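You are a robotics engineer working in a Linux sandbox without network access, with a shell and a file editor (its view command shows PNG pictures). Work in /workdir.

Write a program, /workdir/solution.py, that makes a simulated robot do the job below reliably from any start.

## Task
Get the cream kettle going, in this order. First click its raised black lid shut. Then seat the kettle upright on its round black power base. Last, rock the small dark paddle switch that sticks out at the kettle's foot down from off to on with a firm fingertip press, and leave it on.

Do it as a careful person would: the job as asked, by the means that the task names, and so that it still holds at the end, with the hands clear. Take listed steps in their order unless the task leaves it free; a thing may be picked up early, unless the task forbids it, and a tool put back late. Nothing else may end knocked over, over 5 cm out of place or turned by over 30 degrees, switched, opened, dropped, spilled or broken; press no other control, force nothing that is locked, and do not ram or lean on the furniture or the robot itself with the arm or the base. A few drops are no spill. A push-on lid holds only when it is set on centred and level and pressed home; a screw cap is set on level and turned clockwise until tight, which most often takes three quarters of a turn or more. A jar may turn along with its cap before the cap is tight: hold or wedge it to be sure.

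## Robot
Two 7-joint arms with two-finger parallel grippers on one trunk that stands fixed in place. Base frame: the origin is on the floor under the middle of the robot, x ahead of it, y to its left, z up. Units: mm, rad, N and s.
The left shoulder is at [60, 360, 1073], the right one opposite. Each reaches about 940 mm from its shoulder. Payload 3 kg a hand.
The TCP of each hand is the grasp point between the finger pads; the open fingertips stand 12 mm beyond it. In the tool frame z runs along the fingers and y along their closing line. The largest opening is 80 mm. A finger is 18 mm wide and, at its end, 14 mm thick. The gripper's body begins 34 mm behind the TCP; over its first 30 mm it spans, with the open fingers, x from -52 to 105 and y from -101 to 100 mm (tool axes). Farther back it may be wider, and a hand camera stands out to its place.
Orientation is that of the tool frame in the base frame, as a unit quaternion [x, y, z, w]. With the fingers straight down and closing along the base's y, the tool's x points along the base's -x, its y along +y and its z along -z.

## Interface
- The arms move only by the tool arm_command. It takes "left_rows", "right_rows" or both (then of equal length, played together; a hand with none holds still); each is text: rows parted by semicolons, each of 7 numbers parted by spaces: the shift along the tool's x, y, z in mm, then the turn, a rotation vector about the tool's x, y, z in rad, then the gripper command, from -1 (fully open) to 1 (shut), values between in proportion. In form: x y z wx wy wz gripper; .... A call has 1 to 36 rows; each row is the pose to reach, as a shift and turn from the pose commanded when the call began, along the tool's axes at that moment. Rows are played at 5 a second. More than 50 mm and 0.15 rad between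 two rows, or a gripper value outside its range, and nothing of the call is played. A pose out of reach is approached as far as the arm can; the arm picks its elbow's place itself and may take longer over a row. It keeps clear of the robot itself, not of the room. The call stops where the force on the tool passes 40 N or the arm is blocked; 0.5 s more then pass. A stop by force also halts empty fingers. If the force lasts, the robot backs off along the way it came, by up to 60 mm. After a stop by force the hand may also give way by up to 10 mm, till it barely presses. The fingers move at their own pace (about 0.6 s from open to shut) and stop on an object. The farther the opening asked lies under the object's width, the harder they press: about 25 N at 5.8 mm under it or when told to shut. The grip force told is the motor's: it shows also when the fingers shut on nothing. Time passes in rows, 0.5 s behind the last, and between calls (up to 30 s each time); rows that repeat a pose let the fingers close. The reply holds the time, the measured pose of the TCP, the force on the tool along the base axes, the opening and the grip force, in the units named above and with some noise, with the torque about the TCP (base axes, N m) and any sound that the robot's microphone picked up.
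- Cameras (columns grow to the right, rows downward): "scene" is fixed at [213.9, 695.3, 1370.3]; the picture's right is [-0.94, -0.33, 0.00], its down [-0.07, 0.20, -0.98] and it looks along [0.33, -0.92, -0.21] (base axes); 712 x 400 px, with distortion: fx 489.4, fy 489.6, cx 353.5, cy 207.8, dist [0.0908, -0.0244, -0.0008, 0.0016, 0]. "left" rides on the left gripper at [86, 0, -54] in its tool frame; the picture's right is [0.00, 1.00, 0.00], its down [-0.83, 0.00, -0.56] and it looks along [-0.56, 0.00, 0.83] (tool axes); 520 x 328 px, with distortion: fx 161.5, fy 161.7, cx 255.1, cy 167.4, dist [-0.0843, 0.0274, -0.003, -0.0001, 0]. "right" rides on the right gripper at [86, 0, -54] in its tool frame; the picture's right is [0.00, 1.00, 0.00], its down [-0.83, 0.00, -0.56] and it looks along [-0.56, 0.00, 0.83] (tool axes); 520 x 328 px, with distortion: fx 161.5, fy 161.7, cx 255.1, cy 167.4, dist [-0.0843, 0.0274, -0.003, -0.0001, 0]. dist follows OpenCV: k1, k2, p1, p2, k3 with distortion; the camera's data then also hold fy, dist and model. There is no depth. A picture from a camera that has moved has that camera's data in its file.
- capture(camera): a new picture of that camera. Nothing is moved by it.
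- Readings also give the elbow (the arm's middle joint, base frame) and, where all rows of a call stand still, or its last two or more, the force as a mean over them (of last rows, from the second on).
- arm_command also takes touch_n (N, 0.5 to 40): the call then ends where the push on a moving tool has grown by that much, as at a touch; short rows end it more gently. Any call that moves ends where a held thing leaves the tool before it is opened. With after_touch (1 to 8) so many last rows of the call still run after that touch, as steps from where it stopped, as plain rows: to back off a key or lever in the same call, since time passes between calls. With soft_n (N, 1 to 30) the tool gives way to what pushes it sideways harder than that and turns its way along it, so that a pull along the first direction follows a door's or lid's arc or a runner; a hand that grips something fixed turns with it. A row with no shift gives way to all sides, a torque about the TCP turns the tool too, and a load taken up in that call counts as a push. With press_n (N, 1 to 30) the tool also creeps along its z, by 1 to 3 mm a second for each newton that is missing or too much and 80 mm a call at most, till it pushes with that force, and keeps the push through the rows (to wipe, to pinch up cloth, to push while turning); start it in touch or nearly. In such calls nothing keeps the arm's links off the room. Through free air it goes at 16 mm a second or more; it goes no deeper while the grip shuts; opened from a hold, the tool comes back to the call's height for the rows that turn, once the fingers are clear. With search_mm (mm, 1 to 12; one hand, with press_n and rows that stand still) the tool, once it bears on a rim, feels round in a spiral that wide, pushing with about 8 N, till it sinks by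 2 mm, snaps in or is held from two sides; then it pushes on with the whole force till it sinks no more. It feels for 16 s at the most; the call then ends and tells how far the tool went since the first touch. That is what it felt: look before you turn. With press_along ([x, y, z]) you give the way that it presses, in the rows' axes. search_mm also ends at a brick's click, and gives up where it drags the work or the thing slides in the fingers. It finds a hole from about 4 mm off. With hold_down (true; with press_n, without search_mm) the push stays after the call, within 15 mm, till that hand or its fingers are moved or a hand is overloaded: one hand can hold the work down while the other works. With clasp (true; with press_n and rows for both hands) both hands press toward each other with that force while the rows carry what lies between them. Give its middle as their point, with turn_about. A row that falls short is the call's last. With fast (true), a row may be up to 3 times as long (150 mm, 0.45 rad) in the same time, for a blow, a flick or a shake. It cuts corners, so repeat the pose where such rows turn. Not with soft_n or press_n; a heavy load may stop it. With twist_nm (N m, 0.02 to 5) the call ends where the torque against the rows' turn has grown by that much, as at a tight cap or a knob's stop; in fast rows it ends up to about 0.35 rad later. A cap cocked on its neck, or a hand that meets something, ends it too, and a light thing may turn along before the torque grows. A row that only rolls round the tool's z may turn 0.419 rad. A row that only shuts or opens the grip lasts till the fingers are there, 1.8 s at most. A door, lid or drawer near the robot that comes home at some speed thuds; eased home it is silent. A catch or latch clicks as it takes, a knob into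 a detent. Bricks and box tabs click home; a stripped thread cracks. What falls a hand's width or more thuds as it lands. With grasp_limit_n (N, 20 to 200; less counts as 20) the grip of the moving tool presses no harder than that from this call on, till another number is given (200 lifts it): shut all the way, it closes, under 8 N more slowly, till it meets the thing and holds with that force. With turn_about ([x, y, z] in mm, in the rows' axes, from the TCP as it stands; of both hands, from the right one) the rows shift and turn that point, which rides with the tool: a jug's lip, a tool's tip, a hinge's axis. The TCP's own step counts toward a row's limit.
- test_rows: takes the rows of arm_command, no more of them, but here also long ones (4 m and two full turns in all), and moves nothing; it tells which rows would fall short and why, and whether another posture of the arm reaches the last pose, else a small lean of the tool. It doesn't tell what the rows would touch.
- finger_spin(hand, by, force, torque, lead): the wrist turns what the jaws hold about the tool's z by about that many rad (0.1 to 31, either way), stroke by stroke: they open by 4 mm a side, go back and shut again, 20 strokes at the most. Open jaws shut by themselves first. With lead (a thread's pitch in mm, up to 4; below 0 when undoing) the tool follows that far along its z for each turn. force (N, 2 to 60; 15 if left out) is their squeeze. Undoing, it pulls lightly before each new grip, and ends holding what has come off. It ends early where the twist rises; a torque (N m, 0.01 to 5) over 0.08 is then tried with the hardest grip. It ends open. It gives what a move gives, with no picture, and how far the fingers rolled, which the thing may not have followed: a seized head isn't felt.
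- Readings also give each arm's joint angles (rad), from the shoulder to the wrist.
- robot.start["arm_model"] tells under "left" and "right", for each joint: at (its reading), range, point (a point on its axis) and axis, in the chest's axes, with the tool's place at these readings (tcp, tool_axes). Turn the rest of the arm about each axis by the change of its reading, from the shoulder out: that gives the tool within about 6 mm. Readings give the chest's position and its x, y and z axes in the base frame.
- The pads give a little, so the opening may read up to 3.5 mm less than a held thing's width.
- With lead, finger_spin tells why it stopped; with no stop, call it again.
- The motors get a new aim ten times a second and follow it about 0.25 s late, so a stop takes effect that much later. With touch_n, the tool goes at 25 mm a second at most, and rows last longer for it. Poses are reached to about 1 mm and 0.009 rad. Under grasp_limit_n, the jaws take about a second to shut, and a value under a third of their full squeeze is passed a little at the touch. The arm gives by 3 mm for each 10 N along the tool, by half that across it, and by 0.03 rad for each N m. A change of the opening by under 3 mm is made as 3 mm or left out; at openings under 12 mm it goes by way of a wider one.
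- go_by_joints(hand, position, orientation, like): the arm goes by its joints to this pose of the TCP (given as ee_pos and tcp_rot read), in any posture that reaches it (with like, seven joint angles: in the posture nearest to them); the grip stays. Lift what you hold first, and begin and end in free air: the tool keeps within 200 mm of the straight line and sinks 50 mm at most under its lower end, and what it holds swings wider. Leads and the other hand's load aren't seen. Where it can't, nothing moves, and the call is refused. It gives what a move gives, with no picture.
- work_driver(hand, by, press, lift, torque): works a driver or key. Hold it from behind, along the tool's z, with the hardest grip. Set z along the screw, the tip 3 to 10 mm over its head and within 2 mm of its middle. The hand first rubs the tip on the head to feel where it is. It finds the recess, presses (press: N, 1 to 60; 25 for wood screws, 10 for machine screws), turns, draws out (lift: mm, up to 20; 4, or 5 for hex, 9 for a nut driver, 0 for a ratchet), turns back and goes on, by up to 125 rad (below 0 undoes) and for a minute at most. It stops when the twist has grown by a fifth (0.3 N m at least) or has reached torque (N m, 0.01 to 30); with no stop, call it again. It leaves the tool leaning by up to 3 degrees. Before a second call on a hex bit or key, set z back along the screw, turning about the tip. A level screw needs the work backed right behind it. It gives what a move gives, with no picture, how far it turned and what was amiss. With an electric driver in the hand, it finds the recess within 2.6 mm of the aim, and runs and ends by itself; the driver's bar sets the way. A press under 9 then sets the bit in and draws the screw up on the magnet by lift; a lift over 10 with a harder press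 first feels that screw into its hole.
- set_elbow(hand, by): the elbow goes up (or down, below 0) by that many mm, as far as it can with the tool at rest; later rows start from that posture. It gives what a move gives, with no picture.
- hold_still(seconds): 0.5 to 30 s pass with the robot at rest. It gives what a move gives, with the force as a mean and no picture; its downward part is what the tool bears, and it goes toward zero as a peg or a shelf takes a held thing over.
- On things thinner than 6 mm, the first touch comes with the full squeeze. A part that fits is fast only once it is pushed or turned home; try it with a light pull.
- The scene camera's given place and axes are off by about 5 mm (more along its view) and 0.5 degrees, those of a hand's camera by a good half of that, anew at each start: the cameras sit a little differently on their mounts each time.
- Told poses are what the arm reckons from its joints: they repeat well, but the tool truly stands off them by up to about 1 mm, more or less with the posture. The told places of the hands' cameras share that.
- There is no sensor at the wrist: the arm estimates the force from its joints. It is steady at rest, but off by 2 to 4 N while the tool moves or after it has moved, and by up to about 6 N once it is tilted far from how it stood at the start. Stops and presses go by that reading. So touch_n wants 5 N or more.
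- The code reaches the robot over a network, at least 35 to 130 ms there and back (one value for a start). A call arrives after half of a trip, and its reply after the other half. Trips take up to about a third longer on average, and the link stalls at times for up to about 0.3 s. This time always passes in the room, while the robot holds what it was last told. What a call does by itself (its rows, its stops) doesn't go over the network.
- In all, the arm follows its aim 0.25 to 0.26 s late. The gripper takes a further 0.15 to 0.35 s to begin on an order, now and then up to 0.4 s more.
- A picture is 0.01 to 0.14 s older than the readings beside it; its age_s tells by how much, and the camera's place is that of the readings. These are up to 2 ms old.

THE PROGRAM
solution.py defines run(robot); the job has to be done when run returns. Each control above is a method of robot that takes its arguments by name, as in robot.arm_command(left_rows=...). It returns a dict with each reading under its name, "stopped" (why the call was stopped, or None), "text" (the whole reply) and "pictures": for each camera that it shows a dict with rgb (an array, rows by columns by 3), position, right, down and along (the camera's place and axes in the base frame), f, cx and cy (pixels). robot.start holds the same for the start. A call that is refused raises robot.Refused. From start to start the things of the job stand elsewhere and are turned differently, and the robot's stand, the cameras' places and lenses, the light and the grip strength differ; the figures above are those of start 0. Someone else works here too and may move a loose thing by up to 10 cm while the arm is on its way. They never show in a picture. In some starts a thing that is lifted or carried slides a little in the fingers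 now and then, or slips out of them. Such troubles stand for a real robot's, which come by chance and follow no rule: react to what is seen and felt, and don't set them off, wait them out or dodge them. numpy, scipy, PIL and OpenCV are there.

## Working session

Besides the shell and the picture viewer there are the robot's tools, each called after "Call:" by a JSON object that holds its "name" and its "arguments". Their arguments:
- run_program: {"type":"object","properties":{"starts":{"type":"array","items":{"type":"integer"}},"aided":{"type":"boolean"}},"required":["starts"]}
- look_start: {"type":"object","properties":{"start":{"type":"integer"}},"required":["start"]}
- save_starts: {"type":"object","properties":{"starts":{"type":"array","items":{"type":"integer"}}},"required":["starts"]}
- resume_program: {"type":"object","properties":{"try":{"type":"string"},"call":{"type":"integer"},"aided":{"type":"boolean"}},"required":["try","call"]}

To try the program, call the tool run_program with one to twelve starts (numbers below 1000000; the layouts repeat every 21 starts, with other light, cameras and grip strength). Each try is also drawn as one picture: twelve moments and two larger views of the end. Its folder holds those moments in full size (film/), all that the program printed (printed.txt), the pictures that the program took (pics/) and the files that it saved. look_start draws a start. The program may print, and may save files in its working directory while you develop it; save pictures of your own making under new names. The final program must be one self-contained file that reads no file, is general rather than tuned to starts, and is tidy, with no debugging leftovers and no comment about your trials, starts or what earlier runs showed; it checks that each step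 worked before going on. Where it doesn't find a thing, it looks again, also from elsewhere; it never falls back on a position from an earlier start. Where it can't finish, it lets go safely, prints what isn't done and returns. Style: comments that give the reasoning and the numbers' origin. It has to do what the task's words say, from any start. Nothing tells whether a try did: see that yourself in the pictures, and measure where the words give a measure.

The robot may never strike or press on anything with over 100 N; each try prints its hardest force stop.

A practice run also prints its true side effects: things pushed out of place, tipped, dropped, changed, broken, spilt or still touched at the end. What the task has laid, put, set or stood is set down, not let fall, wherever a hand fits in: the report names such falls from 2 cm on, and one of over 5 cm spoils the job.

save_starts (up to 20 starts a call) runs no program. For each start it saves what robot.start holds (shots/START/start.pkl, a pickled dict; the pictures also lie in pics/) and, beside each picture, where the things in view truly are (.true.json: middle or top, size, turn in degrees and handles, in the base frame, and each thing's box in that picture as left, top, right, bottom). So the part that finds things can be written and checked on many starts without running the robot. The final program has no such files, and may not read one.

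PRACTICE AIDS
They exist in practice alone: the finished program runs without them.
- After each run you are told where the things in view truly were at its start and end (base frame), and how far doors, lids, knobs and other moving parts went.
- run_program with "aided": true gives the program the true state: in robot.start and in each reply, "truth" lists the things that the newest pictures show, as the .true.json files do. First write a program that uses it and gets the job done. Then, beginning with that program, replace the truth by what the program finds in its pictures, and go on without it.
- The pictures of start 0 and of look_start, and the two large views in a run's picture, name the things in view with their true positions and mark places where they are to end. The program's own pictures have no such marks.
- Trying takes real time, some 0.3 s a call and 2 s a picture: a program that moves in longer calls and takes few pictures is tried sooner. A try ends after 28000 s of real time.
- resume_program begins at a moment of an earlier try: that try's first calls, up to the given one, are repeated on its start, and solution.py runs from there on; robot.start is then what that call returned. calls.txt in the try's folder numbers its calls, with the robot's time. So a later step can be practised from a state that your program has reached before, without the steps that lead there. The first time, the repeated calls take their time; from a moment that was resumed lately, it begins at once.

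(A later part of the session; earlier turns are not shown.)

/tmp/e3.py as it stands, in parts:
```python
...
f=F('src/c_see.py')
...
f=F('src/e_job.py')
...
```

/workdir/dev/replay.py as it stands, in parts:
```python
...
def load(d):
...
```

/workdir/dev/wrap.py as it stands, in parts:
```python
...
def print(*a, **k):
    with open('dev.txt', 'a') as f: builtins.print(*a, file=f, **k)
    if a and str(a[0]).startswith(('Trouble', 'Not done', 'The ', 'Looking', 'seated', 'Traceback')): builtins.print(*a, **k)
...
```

View /workdir/runs/026_start520/film.png

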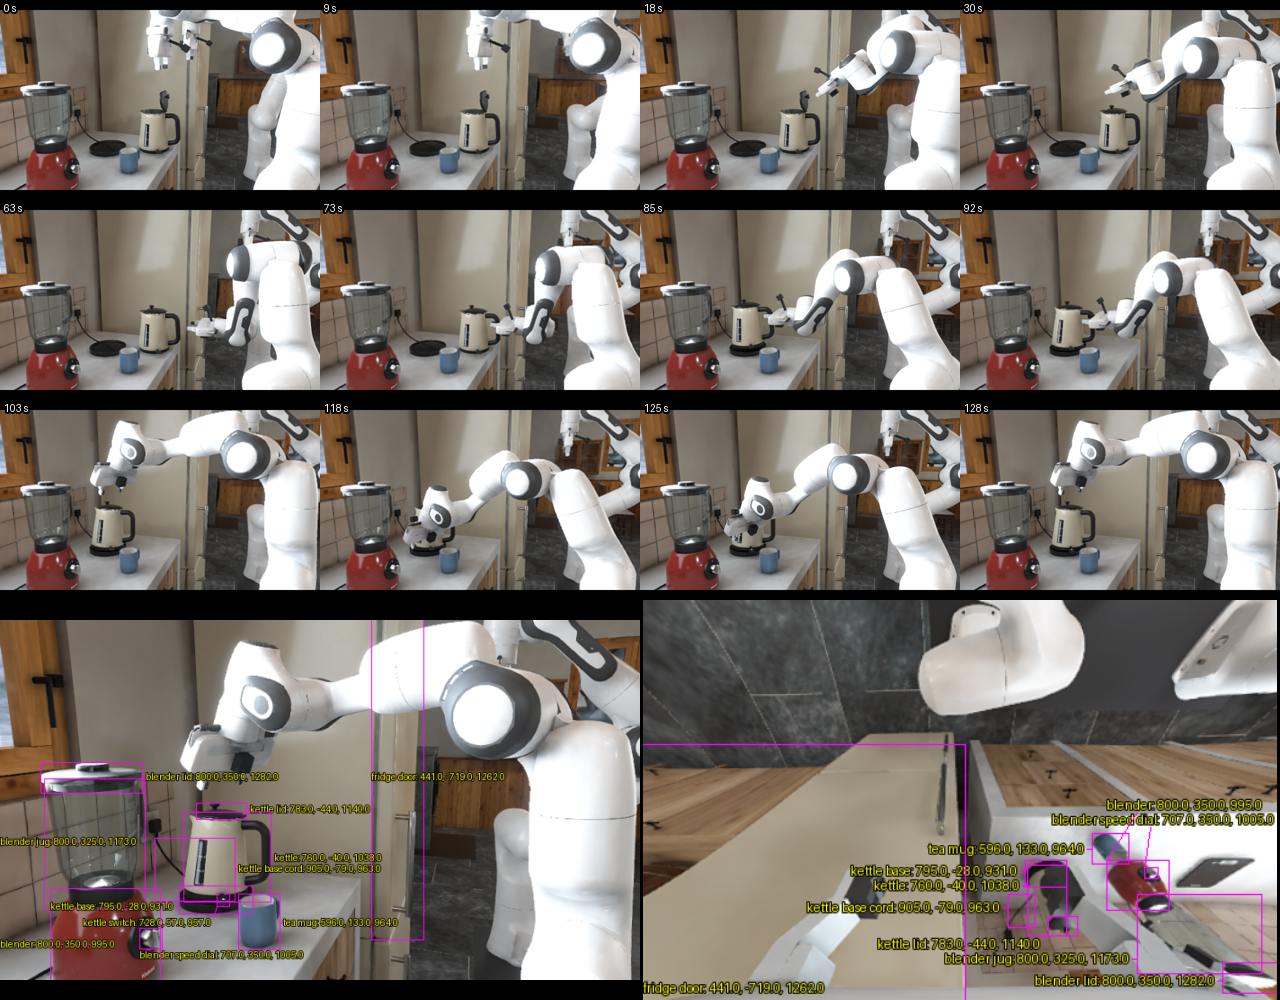

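```bash
cd /workdir; ls runs/026_start520/pics/*.png | xargs -n1 basename | tr '\n' ' '; ls dev; ls -d runs/*start4 runs/*start16 runs/*start20 runs/*start25 runs/*start403 runs/*start205 runs/*start209 2>/dev/null
```

```text
000_left.png 000_right.png 000_scene.png 001_left.png 002_right.png 003_scene.png 008_left.png 009_scene.png 012_left.png 013_scene.png 019_left.png 020_right.png 021_scene.png 024_left.png 025_scene.png 027_left.png 028_scene.png 030_left.png 031_scene.png 039_left.png 040_scene.png 042_left.png 043_scene.png 045_left.png 046_scene.png 048_left.png 049_scene.png 054_left.png 055_scene.png 057_left.png 058_right.png 059_scene.png 062_left.png 063_right.png 064_scene.png 067_left.png 068_scene.png 073_left.png 074_scene.png 076_left.png 077_right.png 078_scene.png cache.py
calib.py
cues.py
dims.pkl
e1.py
e2.py
e3.py
e4.py
e5.py
e6.py
ed.py
final_v1.py
final_v2.py
final_v3.py
final_v4.py
fit_handle.py
inject.py
kin.py
lib0.py
mont.py
quiet.py
replay.py
src_before_rewrite
summ.py
t_308.py
t_balls.py
t_basin.py
t_blend.py
t_blend2.py
t_blend3.py
t_corner.py
t_cost.py
t_cue.py
t_edge.py
t_find.py
t_hull.py
t_lamp.py
t_lean.py
t_move.py
t_mug.py
t_mug2.py
t_over.py
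t_park.py
t_plan.py
t_plan2.py
t_plan3.py
t_press.py
t_ring.py
t_self.py
t_self2.py
t_self3.py
t_strip.py
vis0.py
wrap.py
runs/007_start16
runs/007_start4
runs/009_start20
runs/014_start25
runs/015_start16
runs/015_start20
runs/015_start4
runs/023_start205
runs/023_start209
runs/024_start403
```

```bash
cd /workdir; cat > /tmp/cord.py <<'EOF'
import cv2,numpy as np,json,glob
def ortho(f,c,z=938,half=200,sc=1.0):
    j=json.load(open(f[:-4]+'.json')); im=cv2.imread(f)
    u=np.arange(-half,half,1/sc); X,Y=np.meshgrid(-u,-u,indexing='ij'); P=np.stack([c[0]+60+X,c[1]+Y,np.full(X.shape,z)],-1)-j['position']
    l=P@np.array([j['right'],j['down'],j['along']]).T
    K=np.array([[j['f'],0,j['cx']],[0,j.get('fy',j['f']),j['cy']],[0,0,1]])
    p,_=cv2.projectPoints(l.reshape(-1,3),np.zeros(3),np.zeros(3),K,np.array(j['dist'],float)); p=p.reshape(*X.shape,2).astype('f4')
    o=cv2.remap(im,p[...,0],p[...,1],cv2.INTER_CUBIC); return (255*(o/255)**0.55).astype('u1')
rows=[]
for d,c in (('026_start520',(795,-28)),('024_start403',None),('023_start209',None)):
    if c is None:
        s=int(d.split('start')[1])%21; T=[t for k in('scene','left','right') for t in json.load(open(f'shots/{s}/pics/000_{k}.true.json'))['things'] if t['name']=='kettle base' and 'top' in t]; c=T[0]['top'][:2]; print(d,T[0])
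    L=sorted(glob.glob(f'runs/{d}/pics/*_left.png')); S=sorted(glob.glob(f'runs/{d}/pics/*_scene.png'))
    rows.append(np.hstack([ortho(L[4],c),ortho(L[0],c),ortho(S[0],c)]))
cv2.imwrite('/tmp/cord.png',np.vstack(rows))
EOF
python3 /tmp/cord.py
```

```text
024_start403 {'name': 'kettle base', 'top': [844.0, 18.0, 937.0], 'size': [20.0, 20.0], 'yaw': -164.0}
023_start209 {'name': 'kettle base', 'top': [838.0, -24.0, 937.0], 'size': [20.0, 20.0], 'yaw': -152.0}
```

View /tmp/cord.png

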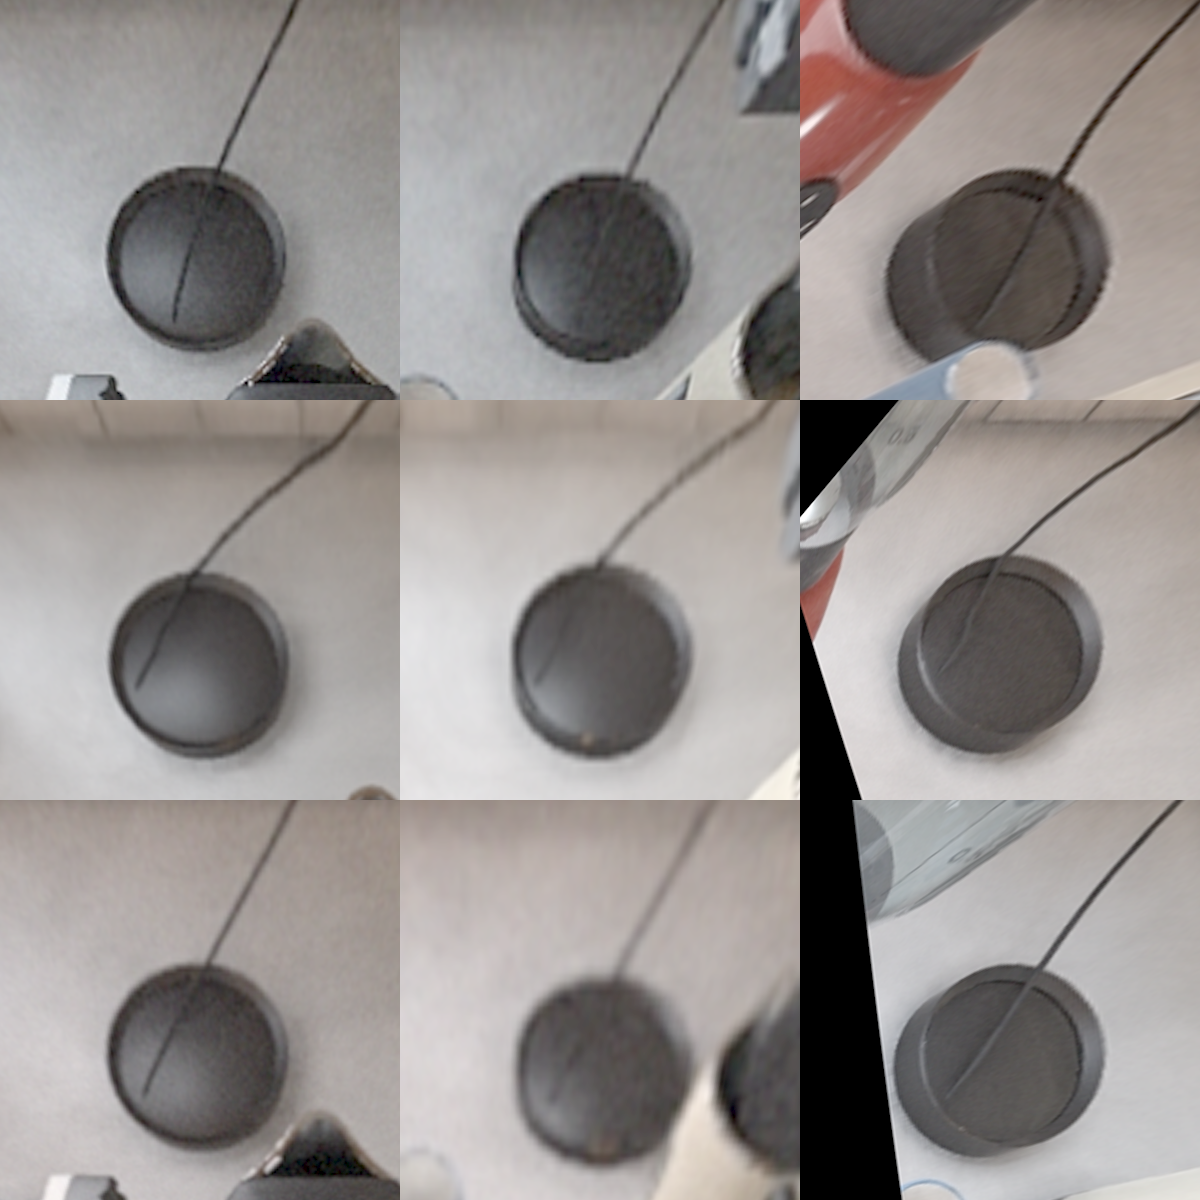

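Call:
{"name": "run_program", "arguments": {"starts": [504,505,506,507,508,509,510,511,514,515,523,524]}}

```text
start 504: the program ran to its end; ended at 116 s after 69 calls; force stops 0; side effects: none; picture: runs/027_start504/film.png
truly, at the start (base frame, mm): kettle lid middle [527.0, -70.0, 1176.0], turned to 81.8 degrees (shut 0.0, open 82.0); kettle middle [549.0, -70.0, 1018.0], turned -180.0 degrees; kettle base top [833.0, -154.0, 937.0], turned -7.0 degrees; kettle switch middle [525.0, 27.0, 942.0], turned to 0.0 degrees (shut 0.0, open 14.0); tea mug middle [595.0, 184.0, 964.0], turned -105.0 degrees; blender lid middle [800.0, 400.0, 1282.0], turned -90.0 degrees; blender jug middle [800.0, 375.0, 1173.0], turned -90.0 degrees
truly, at the end (base frame, mm): kettle lid middle [829.0, -155.0, 1135.0], turned to -0.0 degrees (shut 0.0, open 82.0); kettle middle [801.0, -158.0, 1034.0], turned -172.0 degrees; kettle switch middle [764.0, -67.0, 949.0], turned to 14.0 degrees (shut 0.0, open 14.0); kettle base middle [833.0, -154.0, 931.0], turned -167.0 degrees; tea mug middle [595.0, 184.0, 964.0], turned -105.0 degrees; fridge door middle [441.0, -669.0, 1262.0], turned to 0.0 degrees (shut 0.0, open 112.0); blender jug middle [800.0, 375.0, 1173.0], turned -90.0 degrees; kettle base plug middle [1083.0, -130.0, 1060.0], turned -90.0 degrees; kettle base cord middle [965.0, -186.0, 940.0]
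truly, parts that move: kettle lid turns from 0 (shut) to 82 (open) degrees: 81.8 at the start, -0 to 81.8 on the way, -0 at the end; kettle switch turns from 0 (shut) to 14 (open) degrees: 0 at the start, 0 to 14 on the way, 14 at the end; fridge door turns from 0 (shut) to 112 (open) degrees: 0 at the start, 0 to 0 on the way, 0 at the end; candle drawer slides from 0 (shut) to 457 (open) mm: 0 at the start, 0 to 0 on the way, 0 at the end
The kettle is shut, seated and switched on.

start 505: the program ran to its end; ended at 116 s after 69 calls; force stops 0; side effects: none; picture: runs/027_start505/film.png
truly, at the start (base frame, mm): kettle lid middle [577.0, -21.0, 1176.0], turned to 81.8 degrees (shut 0.0, open 82.0); kettle middle [599.0, -20.0, 1018.0], turned -180.0 degrees; kettle base top [841.0, -9.0, 937.0], turned 134.0 degrees; kettle switch middle [575.0, 77.0, 942.0], turned to 0.0 degrees (shut 0.0, open 14.0)
truly, at the end (base frame, mm): kettle lid middle [838.0, -11.0, 1135.0], turned to -0.0 degrees (shut 0.0, open 82.0); kettle middle [810.0, -14.0, 1034.0], turned -172.0 degrees; kettle switch middle [773.0, 77.0, 949.0], turned to 14.0 degrees (shut 0.0, open 14.0); tea mug middle [646.0, 233.0, 964.0], turned -105.0 degrees; blender lid middle [850.0, 450.0, 1282.0], turned -90.0 degrees; blender jug middle [850.0, 425.0, 1173.0], turned -90.0 degrees; kettle base middle [841.0, -9.0, 931.0], turned -26.0 degrees; blender speed dial middle [757.0, 450.0, 1005.0], turned to 0.0 degrees (shut 0.0, open 120.0); blender middle [850.0, 450.0, 995.0], turned -90.0 degrees; fridge door middle [491.0, -619.0, 1262.0], turned to 0.0 degrees (shut 0.0, open 112.0); kettle base cord middle [1038.0, 2.0, 938.0]
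truly, parts that move: kettle lid turns from 0 (shut) to 82 (open) degrees: 81.8 at the start, -0 to 81.8 on the way, -0 at the end; kettle switch turns from 0 (shut) to 14 (open) degrees: 0 at the start, 0 to 14 on the way, 14 at the end; fridge door turns from 0 (shut) to 112 (open) degrees: 0 at the start, 0 to 0 on the way, 0 at the end; candle drawer slides from 0 (shut) to 457 (open) mm: 0 at the start, 0 to 0 on the way, 0 at the end; blender speed dial turns from 0 (shut) to 120 (open) degrees: 0 at the start, 0 to 0 on the way, 0 at the end
The kettle is shut, seated and switched on.

start 506: the program ran to its end; ended at 116 s after 69 calls; force stops 0; side effects: none; picture: runs/027_start506/film.png
truly, at the start (base frame, mm): kettle lid middle [577.0, -21.0, 1176.0], turned to 81.8 degrees (shut 0.0, open 82.0); kettle middle [599.0, -20.0, 1018.0], turned -180.0 degrees; kettle base top [937.0, 58.0, 937.0], turned 90.0 degrees; kettle switch middle [575.0, 77.0, 942.0], turned to 0.0 degrees (shut 0.0, open 14.0)
truly, at the end (base frame, mm): kettle lid middle [933.0, 57.0, 1135.0], turned to -0.0 degrees (shut 0.0, open 82.0); kettle middle [906.0, 50.0, 1034.0], turned -165.0 degrees; kettle switch middle [858.0, 136.0, 949.0], turned to 14.0 degrees (shut 0.0, open 14.0); blender lid middle [850.0, 450.0, 1282.0], turned -90.0 degrees; blender jug middle [850.0, 425.0, 1173.0], turned -90.0 degrees; tea mug middle [646.0, 233.0, 964.0], turned -105.0 degrees; blender speed dial middle [757.0, 450.0, 1005.0], turned to 0.0 degrees (shut 0.0, open 120.0); kettle base middle [937.0, 58.0, 931.0], turned -70.0 degrees; blender middle [850.0, 450.0, 995.0], turned -90.0 degrees; fridge door middle [491.0, -619.0, 1262.0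], turned to 0.0 degrees (shut 0.0, open 112.0)
truly, parts that move: kettle lid turns from 0 (shut) to 82 (open) degrees: 81.8 at the start, -0 to 81.8 on the way, -0 at the end; kettle switch turns from 0 (shut) to 14 (open) degrees: 0 at the start, 0 to 14 on the way, 14 at the end; fridge door turns from 0 (shut) to 112 (open) degrees: 0 at the start, 0 to 0 on the way, 0 at the end; candle drawer slides from 0 (shut) to 457 (open) mm: 0 at the start, 0 to 0 on the way, 0 at the end; blender speed dial turns from 0 (shut) to 120 (open) degrees: 0 at the start, 0 to 0 on the way, 0 at the end; kitchen window right handle turns from 0 (shut) to 90 (open) degrees: 0 at the start, 0 to 0 on the way, 0 at the end
The kettle is shut, seated and switched on.

start 507: the program ran to its end; ended at 129 s after 68 calls; force stops 0; side effects: none; picture: runs/027_start507/film.png
truly, at the start (base frame, mm): kettle lid middle [627.0, -71.0, 1176.0], turned to 81.8 degrees (shut 0.0, open 82.0); kettle middle [649.0, -70.0, 1018.0], turned -180.0 degrees; kettle base top [884.0, 167.0, 937.0], turned 41.0 degrees; kettle switch middle [625.0, 27.0, 942.0], turned to 0.0 degrees (shut 0.0, open 14.0)
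truly, at the end (base frame, mm): kettle lid middle [880.0, 166.0, 1135.0], turned to -0.0 degrees (shut 0.0, open 82.0); kettle middle [854.0, 156.0, 1034.0], turned -158.0 degrees; kettle switch middle [796.0, 236.0, 949.0], turned to 14.0 degrees (shut 0.0, open 14.0); blender lid middle [900.0, 400.0, 1282.0], turned -90.0 degrees; blender jug middle [900.0, 375.0, 1173.0], turned -90.0 degrees; blender drive middle [900.0, 400.0, 1066.0], turned to -0.0 degrees (shut 0.0, open 180.0); blender speed dial middle [807.0, 400.0, 1005.0], turned to 0.0 degrees (shut 0.0, open 120.0); tea mug middle [696.0, 183.0, 964.0], turned -105.0 degrees; blender middle [900.0, 400.0, 995.0], turned -90.0 degrees; kettle base middle [884.0, 167.0, 931.0], turned -119.0 degrees
truly, parts that move: kettle lid turns from 0 (shut) to 82 (open) degrees: 81.8 at the start, -0 to 81.8 on the way, -0 at the end; kettle switch turns from 0 (shut) to 14 (open) degrees: 0 at the start, 0 to 14 on the way, 14 at the end; candle drawer slides from 0 (shut) to 457 (open) mm: 0 at the start, 0 to 0 on the way, 0 at the end; blender speed dial turns from 0 (shut) to 120 (open) degrees: 0 at the start, 0 to 0 on the way, 0 at the end; blender drive turns from 0 (shut) to 180 (open) degrees: -0 at the start, -0 to -0 on the way, -0 at the end
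The kettle is shut, seated and switched on.

start 508: the program ran to its end; ended at 130 s after 68 calls; force stops 0; side effects: none; picture: runs/027_start508/film.png
truly, at the start (base frame, mm): kettle lid middle [527.0, -120.0, 1176.0], turned to 81.8 degrees (shut 0.0, open 82.0); kettle middle [549.0, -120.0, 1018.0], turned -180.0 degrees; kettle base top [844.0, 18.0, 937.0], turned -164.0 degrees; kettle switch middle [525.0, -23.0, 942.0], turned to 0.0 degrees (shut 0.0, open 14.0); blender lid middle [800.0, 350.0, 1282.0], turned -90.0 degrees; blender jug middle [800.0, 325.0, 1173.0], turned -90.0 degrees; tea mug middle [595.0, 134.0, 964.0], turned -105.0 degrees
truly, at the end (base frame, mm): kettle lid middle [837.0, 9.0, 1138.0], turned to -0.0 degrees (shut 0.0, open 82.0); kettle middle [812.0, 7.0, 1036.0], turned -166.0 degrees; kettle switch middle [768.0, 97.0, 954.0], turned to 14.0 degrees (shut 0.0, open 14.0); blender lid middle [800.0, 350.0, 1282.0], turned -90.0 degrees; blender jug middle [800.0, 325.0, 1173.0], turned -90.0 degrees; tea mug middle [595.0, 134.0, 964.0], turned -105.0 degrees; blender speed dial middle [707.0, 350.0, 1005.0], turned to 0.0 degrees (shut 0.0, open 120.0); blender middle [800.0, 350.0, 995.0], turned -90.0 degrees; kettle base middle [844.0, 18.0, 931.0], turned 36.0 degrees; kettle base cord middle [957.0, -35.0, 959.0]; fridge door middle [441.0, -719.0, 1262.0], turned to 0.0 degrees (shut 0.0, open 112.0)
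truly, parts that move: kettle lid turns from 0 (shut) to 82 (open) degrees: 81.8 at the start, -0 to 81.8 on the way, -0 at the end; kettle switch turns from 0 (shut) to 14 (open) degrees: 0 at the start, 0 to 14 on the way, 14 at the end; fridge door turns from 0 (shut) to 112 (open) degrees: 0 at the start, 0 to 0 on the way, 0 at the end; candle drawer slides from 0 (shut) to 457 (open) mm: 0 at the start, 0 to 0 on the way, 0 at the end; blender speed dial turns from 0 (shut) to 120 (open) degrees: 0 at the start, 0 to 0 on the way, 0 at the end; kitchen window right handle turns from 0 (shut) to 90 (open) degrees: 0 at the start, 0 to 0 on the way, 0 at the end
The kettle is centred but stands 4 mm high, as on the base's cord.
The kettle is shut, seated and switched on.

start 509: the program ran to its end; ended at 122 s after 71 calls; force stops 0; side effects: none; picture: runs/027_start509/film.png
truly, at the start (base frame, mm): kettle lid middle [577.0, -71.0, 1176.0], turned to 81.8 degrees (shut 0.0, open 82.0); kettle middle [599.0, -70.0, 1018.0], turned -180.0 degrees; kettle base top [917.0, -109.0, 937.0], turned -54.0 degrees; kettle switch middle [575.0, 27.0, 942.0], turned to 0.0 degrees (shut 0.0, open 14.0); fridge door middle [491.0, -669.0, 1262.0], turned to 0.0 degrees (shut 0.0, open 112.0); tea mug middle [646.0, 183.0, 964.0], turned -105.0 degrees
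truly, at the end (base frame, mm): kettle lid middle [912.0, -110.0, 1135.0], turned to -0.0 degrees (shut 0.0, open 82.0); kettle middle [884.0, -114.0, 1034.0], turned -172.0 degrees; kettle switch middle [848.0, -22.0, 949.0], turned to 14.0 degrees (shut 0.0, open 14.0); kettle base middle [917.0, -109.0, 931.0], turned 146.0 degrees; tea mug middle [646.0, 183.0, 964.0], turned -105.0 degrees; kettle base cord middle [993.0, -175.0, 944.0]; blender jug middle [850.0, 375.0, 1173.0], turned -90.0 degrees; blender lid middle [850.0, 400.0, 1282.0], turned -90.0 degrees; kettle base plug middle [1133.0, -130.0, 1060.0], turned -90.0 degrees; fridge door middle [491.0, -669.0, 1262.0], turned to 0.0 degrees (shut 0.0, open 112.0); kitchen window right handle middle [1148.0, 177.0, 1425.0], turned to 0.0 degrees (shut 0.0, open 90.0); blender drive middle [850.0, 400.0, 1066.0], turned to -0.0 degrees (shut 0.0, open 180.0)
truly, parts that move: kettle lid turns from 0 (shut) to 82 (open) degrees: 81.8 at the start, -0 to 81.8 on the way, -0 at the end; kettle switch turns from 0 (shut) to 14 (open) degrees: 0 at the start, 0 to 14 on the way, 14 at the end; fridge door turns from 0 (shut) to 112 (open) degrees: 0 at the start, 0 to 0 on the way, 0 at the end; candle drawer slides from 0 (shut) to 457 (open) mm: 0 at the start, 0 to 0 on the way, 0 at the end; kitchen window right handle turns from 0 (shut) to 90 (open) degrees: 0 at the start, 0 to 0 on the way, 0 at the end; blender drive turns from 0 (shut) to 180 (open) degrees: -0 at the start, -0 to -0 on the way, -0 at the end; blender speed dial turns from 0 (shut) to 120 (open) degrees: 0 at the start, 0 to 0 on the way, 0 at the end
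The kettle is shut, seated and switched on.

start 510: the program ran to its end; ended at 122 s after 72 calls; force stops 0; side effects: none; picture: runs/027_start510/film.png
truly, at the start (base frame, mm): kettle lid middle [493.0, 323.0, 1176.0], turned to 81.8 degrees (shut 0.0, open 82.0); kettle middle [508.0, 338.0, 1018.0], turned -135.0 degrees; kettle base top [732.0, 654.0, 937.0], turned 143.0 degrees; kettle switch middle [423.0, 390.0, 942.0], turned to 0.0 degrees (shut 0.0, open 14.0); tea mug middle [362.0, 551.0, 964.0], turned -60.0 degrees; blender lid middle [354.0, 849.0, 1282.0], turned -45.0 degrees; blender jug middle [371.0, 831.0, 1173.0], turned -45.0 degrees
truly, at the end (base frame, mm): kettle lid middle [732.0, 651.0, 1135.0], turned to -0.0 degrees (shut 0.0, open 82.0); kettle middle [721.0, 625.0, 1034.0], turned -112.0 degrees; kettle base top [732.0, 654.0, 937.0], turned 143.0 degrees; kettle switch middle [623.0, 638.0, 949.0], turned to 14.0 degrees (shut 0.0, open 14.0); blender lid middle [354.0, 849.0, 1282.0], turned -45.0 degrees; blender jug middle [371.0, 831.0, 1173.0], turned -45.0 degrees; tea mug middle [362.0, 551.0, 964.0], turned -60.0 degrees; kettle base middle [732.0, 654.0, 931.0], turned -17.0 degrees; blender drive middle [354.0, 849.0, 1066.0], turned to -0.0 degrees (shut 0.0, open 180.0); blender speed dial middle [288.0, 783.0, 1005.0], turned to 0.0 degrees (shut 0.0, open 120.0); kettle base plug middle [929.0, 674.0, 1060.0], turned -45.0 degrees; blender middle [354.0, 849.0, 995.0], turned -45.0 degrees; kettle base cord middle [849.0, 731.0, 940.0]
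truly, parts that move: kettle lid turns from 0 (shut) to 82 (open) degrees: 81.8 at the start, -0 to 81.8 on the way, -0 at the end; kettle switch turns from 0 (shut) to 14 (open) degrees: 0 at the start, 0 to 14 on the way, 14 at the end; candle drawer slides from 0 (shut) to 457 (open) mm: 0 at the start, 0 to 0 on the way, 0 at the end; blender speed dial turns from 0 (shut) to 120 (open) degrees: 0 at the start, 0 to 0 on the way, 0 at the end; blender drive turns from 0 (shut) to 180 (open) degrees: -0 at the start, -0 to -0 on the way, -0 at the end
The kettle is shut, seated and switched on.

start 511: the program ran to its end; ended at 119 s after 69 calls; force stops 0; side effects: none; picture: runs/027_start511/film.png
truly, at the start (base frame, mm): kettle lid middle [577.0, -71.0, 1176.0], turned to 81.8 degrees (shut 0.0, open 82.0); kettle middle [599.0, -70.0, 1018.0], turned -180.0 degrees; kettle base top [884.0, 8.0, 937.0], turned 178.0 degrees; kettle switch middle [575.0, 27.0, 942.0], turned to 0.0 degrees (shut 0.0, open 14.0)
truly, at the end (base frame, mm): kettle lid middle [881.0, 7.0, 1135.0], turned to -0.0 degrees (shut 0.0, open 82.0); kettle middle [853.0, 1.0, 1034.0], turned -165.0 degrees; kettle switch middle [807.0, 87.0, 949.0], turned to 14.0 degrees (shut 0.0, open 14.0); blender lid middle [850.0, 400.0, 1282.0], turned -90.0 degrees; blender jug middle [850.0, 375.0, 1173.0], turned -90.0 degrees; tea mug middle [646.0, 183.0, 964.0], turned -105.0 degrees; blender speed dial middle [757.0, 400.0, 1005.0], turned to 0.0 degrees (shut 0.0, open 120.0); kettle base middle [884.0, 8.0, 931.0], turned 18.0 degrees; blender middle [850.0, 400.0, 995.0], turned -90.0 degrees; kettle base cord middle [1020.0, -15.0, 953.0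]; fridge door middle [491.0, -669.0, 1262.0], turned to 0.0 degrees (shut 0.0, open 112.0)
truly, parts that move: kettle lid turns from 0 (shut) to 82 (open) degrees: 81.8 at the start, -0 to 81.8 on the way, -0 at the end; kettle switch turns from 0 (shut) to 14 (open) degrees: 0 at the start, 0 to 14 on the way, 14 at the end; fridge door turns from 0 (shut) to 112 (open) degrees: 0 at the start, 0 to 0 on the way, 0 at the end; candle drawer slides from 0 (shut) to 457 (open) mm: 0 at the start, 0 to 0 on the way, 0 at the end; blender speed dial turns from 0 (shut) to 120 (open) degrees: 0 at the start, 0 to 0 on the way, 0 at the end
The kettle is shut, seated and switched on.

start 514: the program ran to its end; ended at 121 s after 68 calls; force stops 0; side effects: none; picture: runs/027_start514/film.png
truly, at the start (base frame, mm): kettle lid middle [577.0, -121.0, 1176.0], turned to 81.8 degrees (shut 0.0, open 82.0); kettle middle [599.0, -120.0, 1018.0], turned -180.0 degrees; kettle base top [871.0, -182.0, 937.0], turned -15.0 degrees; kettle switch middle [575.0, -23.0, 942.0], turned to 0.0 degrees (shut 0.0, open 14.0)
truly, at the end (base frame, mm): kettle lid middle [869.0, -182.0, 1135.0], turned to -0.0 degrees (shut 0.0, open 82.0); kettle middle [841.0, -182.0, 1034.0], turned 180.0 degrees; kettle switch middle [818.0, -86.0, 949.0], turned to 14.0 degrees (shut 0.0, open 14.0); kettle base middle [871.0, -182.0, 931.0], turned -175.0 degrees; tea mug middle [646.0, 133.0, 964.0], turned -105.0 degrees; blender jug middle [850.0, 325.0, 1173.0], turned -90.0 degrees; blender lid middle [850.0, 350.0, 1282.0], turned -90.0 degrees; kettle base cord middle [1003.0, -233.0, 941.0]; kettle base plug middle [1133.0, -180.0, 1060.0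], turned -90.0 degrees
truly, parts that move: kettle lid turns from 0 (shut) to 82 (open) degrees: 81.8 at the start, -0 to 81.8 on the way, -0 at the end; kettle switch turns from 0 (shut) to 14 (open) degrees: 0 at the start, 0 to 14 on the way, 14 at the end; candle drawer slides from 0 (shut) to 457 (open) mm: 0 at the start, 0 to 0 on the way, 0 at the end; blender speed dial turns from 0 (shut) to 120 (open) degrees: 0 at the start, 0 to 0 on the way, 0 at the end
The kettle is shut, seated and switched on.

start 515: the program ran to its end; ended at 115 s after 69 calls; force stops 0; side effects: none; picture: runs/027_start515/film.png
truly, at the start (base frame, mm): kettle lid middle [577.0, -21.0, 1176.0], turned to 81.8 degrees (shut 0.0, open 82.0); kettle middle [599.0, -20.0, 1018.0], turned -180.0 degrees; kettle base top [891.0, -31.0, 937.0], turned 138.0 degrees; kettle switch middle [575.0, 77.0, 942.0], turned to 0.0 degrees (shut 0.0, open 14.0); fridge door middle [491.0, -619.0, 1262.0], turned to 0.0 degrees (shut 0.0, open 112.0)
truly, at the end (base frame, mm): kettle lid middle [887.0, -32.0, 1135.0], turned to -0.0 degrees (shut 0.0, open 82.0); kettle middle [859.0, -31.0, 1034.0], turned 180.0 degrees; kettle switch middle [837.0, 64.0, 949.0], turned to 14.0 degrees (shut 0.0, open 14.0); blender lid middle [850.0, 450.0, 1282.0], turned -90.0 degrees; blender jug middle [850.0, 425.0, 1173.0], turned -90.0 degrees; tea mug middle [646.0, 233.0, 964.0], turned -105.0 degrees; kettle base middle [891.0, -31.0, 931.0], turned -22.0 degrees; blender speed dial middle [757.0, 450.0, 1005.0], turned to 0.0 degrees (shut 0.0, open 120.0); fridge door middle [491.0, -619.0, 1262.0], turned to 0.0 degrees (shut 0.0, open 112.0);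 blender middle [850.0, 450.0, 995.0], turned -90.0 degrees; kettle base plug middle [1133.0, -80.0, 1060.0], turned -90.0 degrees; kettle base cord middle [1066.0, -1.0, 938.0]
truly, parts that move: kettle lid turns from 0 (shut) to 82 (open) degrees: 81.8 at the start, -0 to 81.8 on the way, -0 at the end; kettle switch turns from 0 (shut) to 14 (open) degrees: 0 at the start, 0 to 14 on the way, 14 at the end; fridge door turns from 0 (shut) to 112 (open) degrees: 0 at the start, 0 to 0 on the way, 0 at the end; candle drawer slides from 0 (shut) to 457 (open) mm: 0 at the start, 0 to 0 on the way, 0 at the end; blender speed dial turns from 0 (shut) to 120 (open) degrees: 0 at the start, 0 to 0 on the way, 0 at the end
The kettle is shut, seated and switched on.

start 523: the program ran to its end; ended at 117 s after 69 calls; force stops 0; side effects: none; picture: runs/027_start523/film.png
truly, at the start (base frame, mm): kettle lid middle [577.0, -120.0, 1176.0], turned to 81.8 degrees (shut 0.0, open 82.0); kettle middle [599.0, -120.0, 1018.0], turned -180.0 degrees; kettle base top [853.0, -155.0, 937.0], turned 93.0 degrees; kettle switch middle [575.0, -23.0, 942.0], turned to 0.0 degrees (shut 0.0, open 14.0)
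truly, at the end (base frame, mm): kettle lid middle [850.0, -155.0, 1135.0], turned to -0.0 degrees (shut 0.0, open 82.0); kettle middle [822.0, -154.0, 1034.0], turned 180.0 degrees; kettle switch middle [799.0, -59.0, 949.0], turned to 14.0 degrees (shut 0.0, open 14.0); tea mug middle [645.0, 134.0, 964.0], turned -105.0 degrees; blender lid middle [850.0, 350.0, 1282.0], turned -90.0 degrees; blender jug middle [850.0, 325.0, 1173.0], turned -90.0 degrees; kettle base middle [853.0, -155.0, 931.0], turned -67.0 degrees; blender speed dial middle [757.0, 350.0, 1005.0], turned to 0.0 degrees (shut 0.0, open 120.0); blender middle [850.0, 350.0, 995.0], turned -90.0 degrees; kettle base plug middle [1133.0, -180.0, 1060.0], turned -90.0 degrees
truly, parts that move: kettle lid turns from 0 (shut) to 82 (open) degrees: 81.8 at the start, -0 to 81.8 on the way, -0 at the end; kettle switch turns from 0 (shut) to 14 (open) degrees: 0 at the start, 0 to 14 on the way, 14 at the end; candle drawer slides from 0 (shut) to 457 (open) mm: 0 at the start, 0 to 0 on the way, 0 at the end; blender speed dial turns from 0 (shut) to 120 (open) degrees: 0 at the start, 0 to 0 on the way, 0 at the end
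The kettle is shut, seated and switched on.

start 524: the program ran to its end; ended at 128 s after 68 calls; force stops 0; side effects: none; picture: runs/027_start524/film.png
truly, at the start (base frame, mm): kettle lid middle [577.0, -121.0, 1176.0], turned to 81.8 degrees (shut 0.0, open 82.0); kettle middle [599.0, -120.0, 1018.0], turned -180.0 degrees; kettle base top [838.0, -24.0, 937.0], turned -152.0 degrees; kettle switch middle [575.0, -23.0, 942.0], turned to 0.0 degrees (shut 0.0, open 14.0)
truly, at the end (base frame, mm): kettle lid middle [829.0, -36.0, 1138.0], turned to -0.0 degrees (shut 0.0, open 82.0); kettle middle [804.0, -34.0, 1037.0], turned -174.0 degrees; kettle switch middle [773.0, 63.0, 955.0], turned to 14.0 degrees (shut 0.0, open 14.0); blender lid middle [850.0, 350.0, 1282.0], turned -90.0 degrees; blender jug middle [850.0, 325.0, 1173.0], turned -90.0 degrees; tea mug middle [646.0, 133.0, 964.0], turned -105.0 degrees; blender speed dial middle [757.0, 350.0, 1005.0], turned to 0.0 degrees (shut 0.0, open 120.0); blender middle [850.0, 350.0, 995.0], turned -90.0 degrees; kettle base middle [840.0, -24.0, 931.0], turned 47.0 degrees; kettle base cord middle [960.0, -68.0, 962.0]; kitchen window right handle middle [1148.0, 127.0, 1425.0], turned to 0.0 degrees (shut 0.0, open 90.0)
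truly, parts that move: kettle lid turns from 0 (shut) to 82 (open) degrees: 81.8 at the start, -0 to 81.8 on the way, -0 at the end; kettle switch turns from 0 (shut) to 14 (open) degrees: 0 at the start, 0 to 14 on the way, 14 at the end; candle drawer slides from 0 (shut) to 457 (open) mm: 0 at the start, 0 to 0 on the way, 0 at the end; blender speed dial turns from 0 (shut) to 120 (open) degrees: 0 at the start, 0 to 0 on the way, 0 at the end; kitchen window right handle turns from 0 (shut) to 90 (open) degrees: 0 at the start, 0 to 0 on the way, 0 at the end
The kettle is centred but stands 4 mm high, as on the base's cord.
The kettle is shut, seated and switched on.
```

View /workdir/runs/026_start513/film.png

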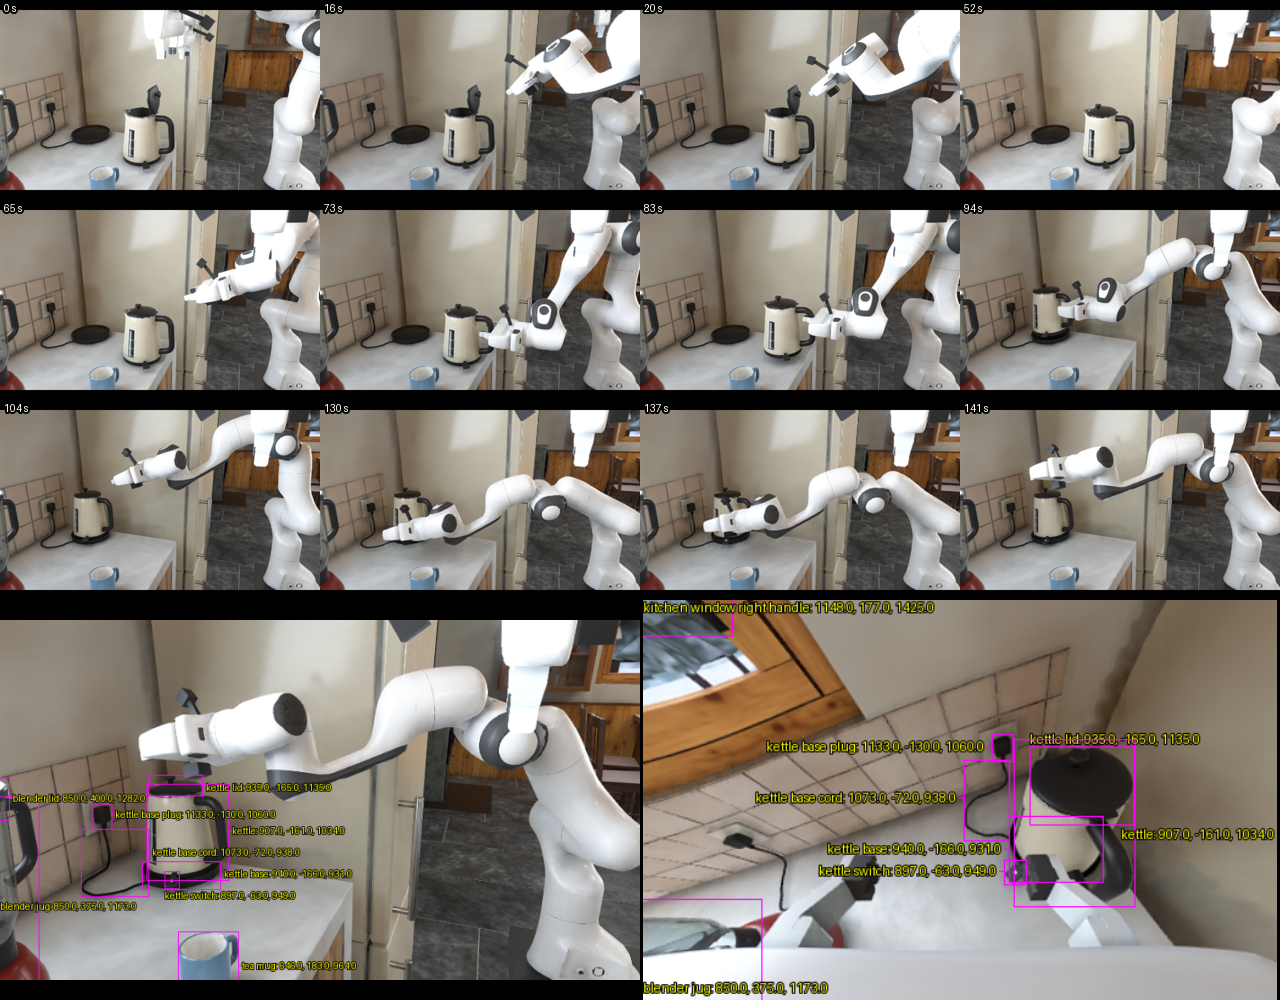

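```bash
cd /workdir; md5sum solution.py dev/final_v4.py; grep -n "open(\|pickle\|DEV\|truth\|print(" solution.py; awk 'length>100' solution.py | wc -l; python3 -m pyflakes solution.py 2>&1 | head; cat runs/026_*/printed.txt runs/027_*/printed.txt | sed 's/\.The/.\nThe/g' | sort | uniq -c; sed -n '/^def parking_way/,/^def lid_way/p' solution.py
```

```text
bce41dc1c1dca5413d25ef07048475b3  solution.py
bce41dc1c1dca5413d25ef07048475b3  dev/final_v4.py
1207:                print("Looking from elsewhere, as %s." % trouble)
1284:            print("The kettle is centred but stands %.0f mm high, as on the base's cord." % high)
1428:            print("Trouble: %s." % trouble)
1430:    print("Not done: %s." % undone if undone else "The kettle is shut, seated and switched on.")
0
python3.13: No module named pyflakes
      2 The kettle is centred but stands 4 mm high, as on the base's cord.
      1 The kettle is centred but stands 6 mm high, as on the base's cord.
     23 The kettle is shut, seated and switched on.
def parking_way(arm, corner):
    """To the arm's parking place, with the fingers down.

    The left hand goes straight there, which leads away from the fridge and the right arm.  The
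    right one may stand between the fridge's side and the left hand.  So it first draws back till
    250 mm before the worktop and 25 mm left of its end, which leaves it 44 mm to the fridge.
    Until that is found, it draws back to halfway between the robot's middle and its shoulder.
    """
    parked = pose_at(PARKING[arm.hand], 0, 90 * DEG, arm.pose[5])
    if arm.hand == "left":
        return [parked]
    back = (250, -180)
    if corner is not None:
        back = corner[:2] + (turn(corner[2] * UP) @ [-250, 25, 0])[:2]
    return [np.r_[back, parked[2], arm.pose[3:]], parked]


def other_arm_posts(arm):
    """Posts that cover the other arm while it is parked: its column with the shoulder, its hand."""
    (x, y, z), = (PARKING[hand] for hand in HANDS if hand != arm.hand)
    return [(60, -360 * arm.side, 100, 0, z), (x, y, 105, z - 15, z + 270)]


def lid_way(arm, foot, heading):
```

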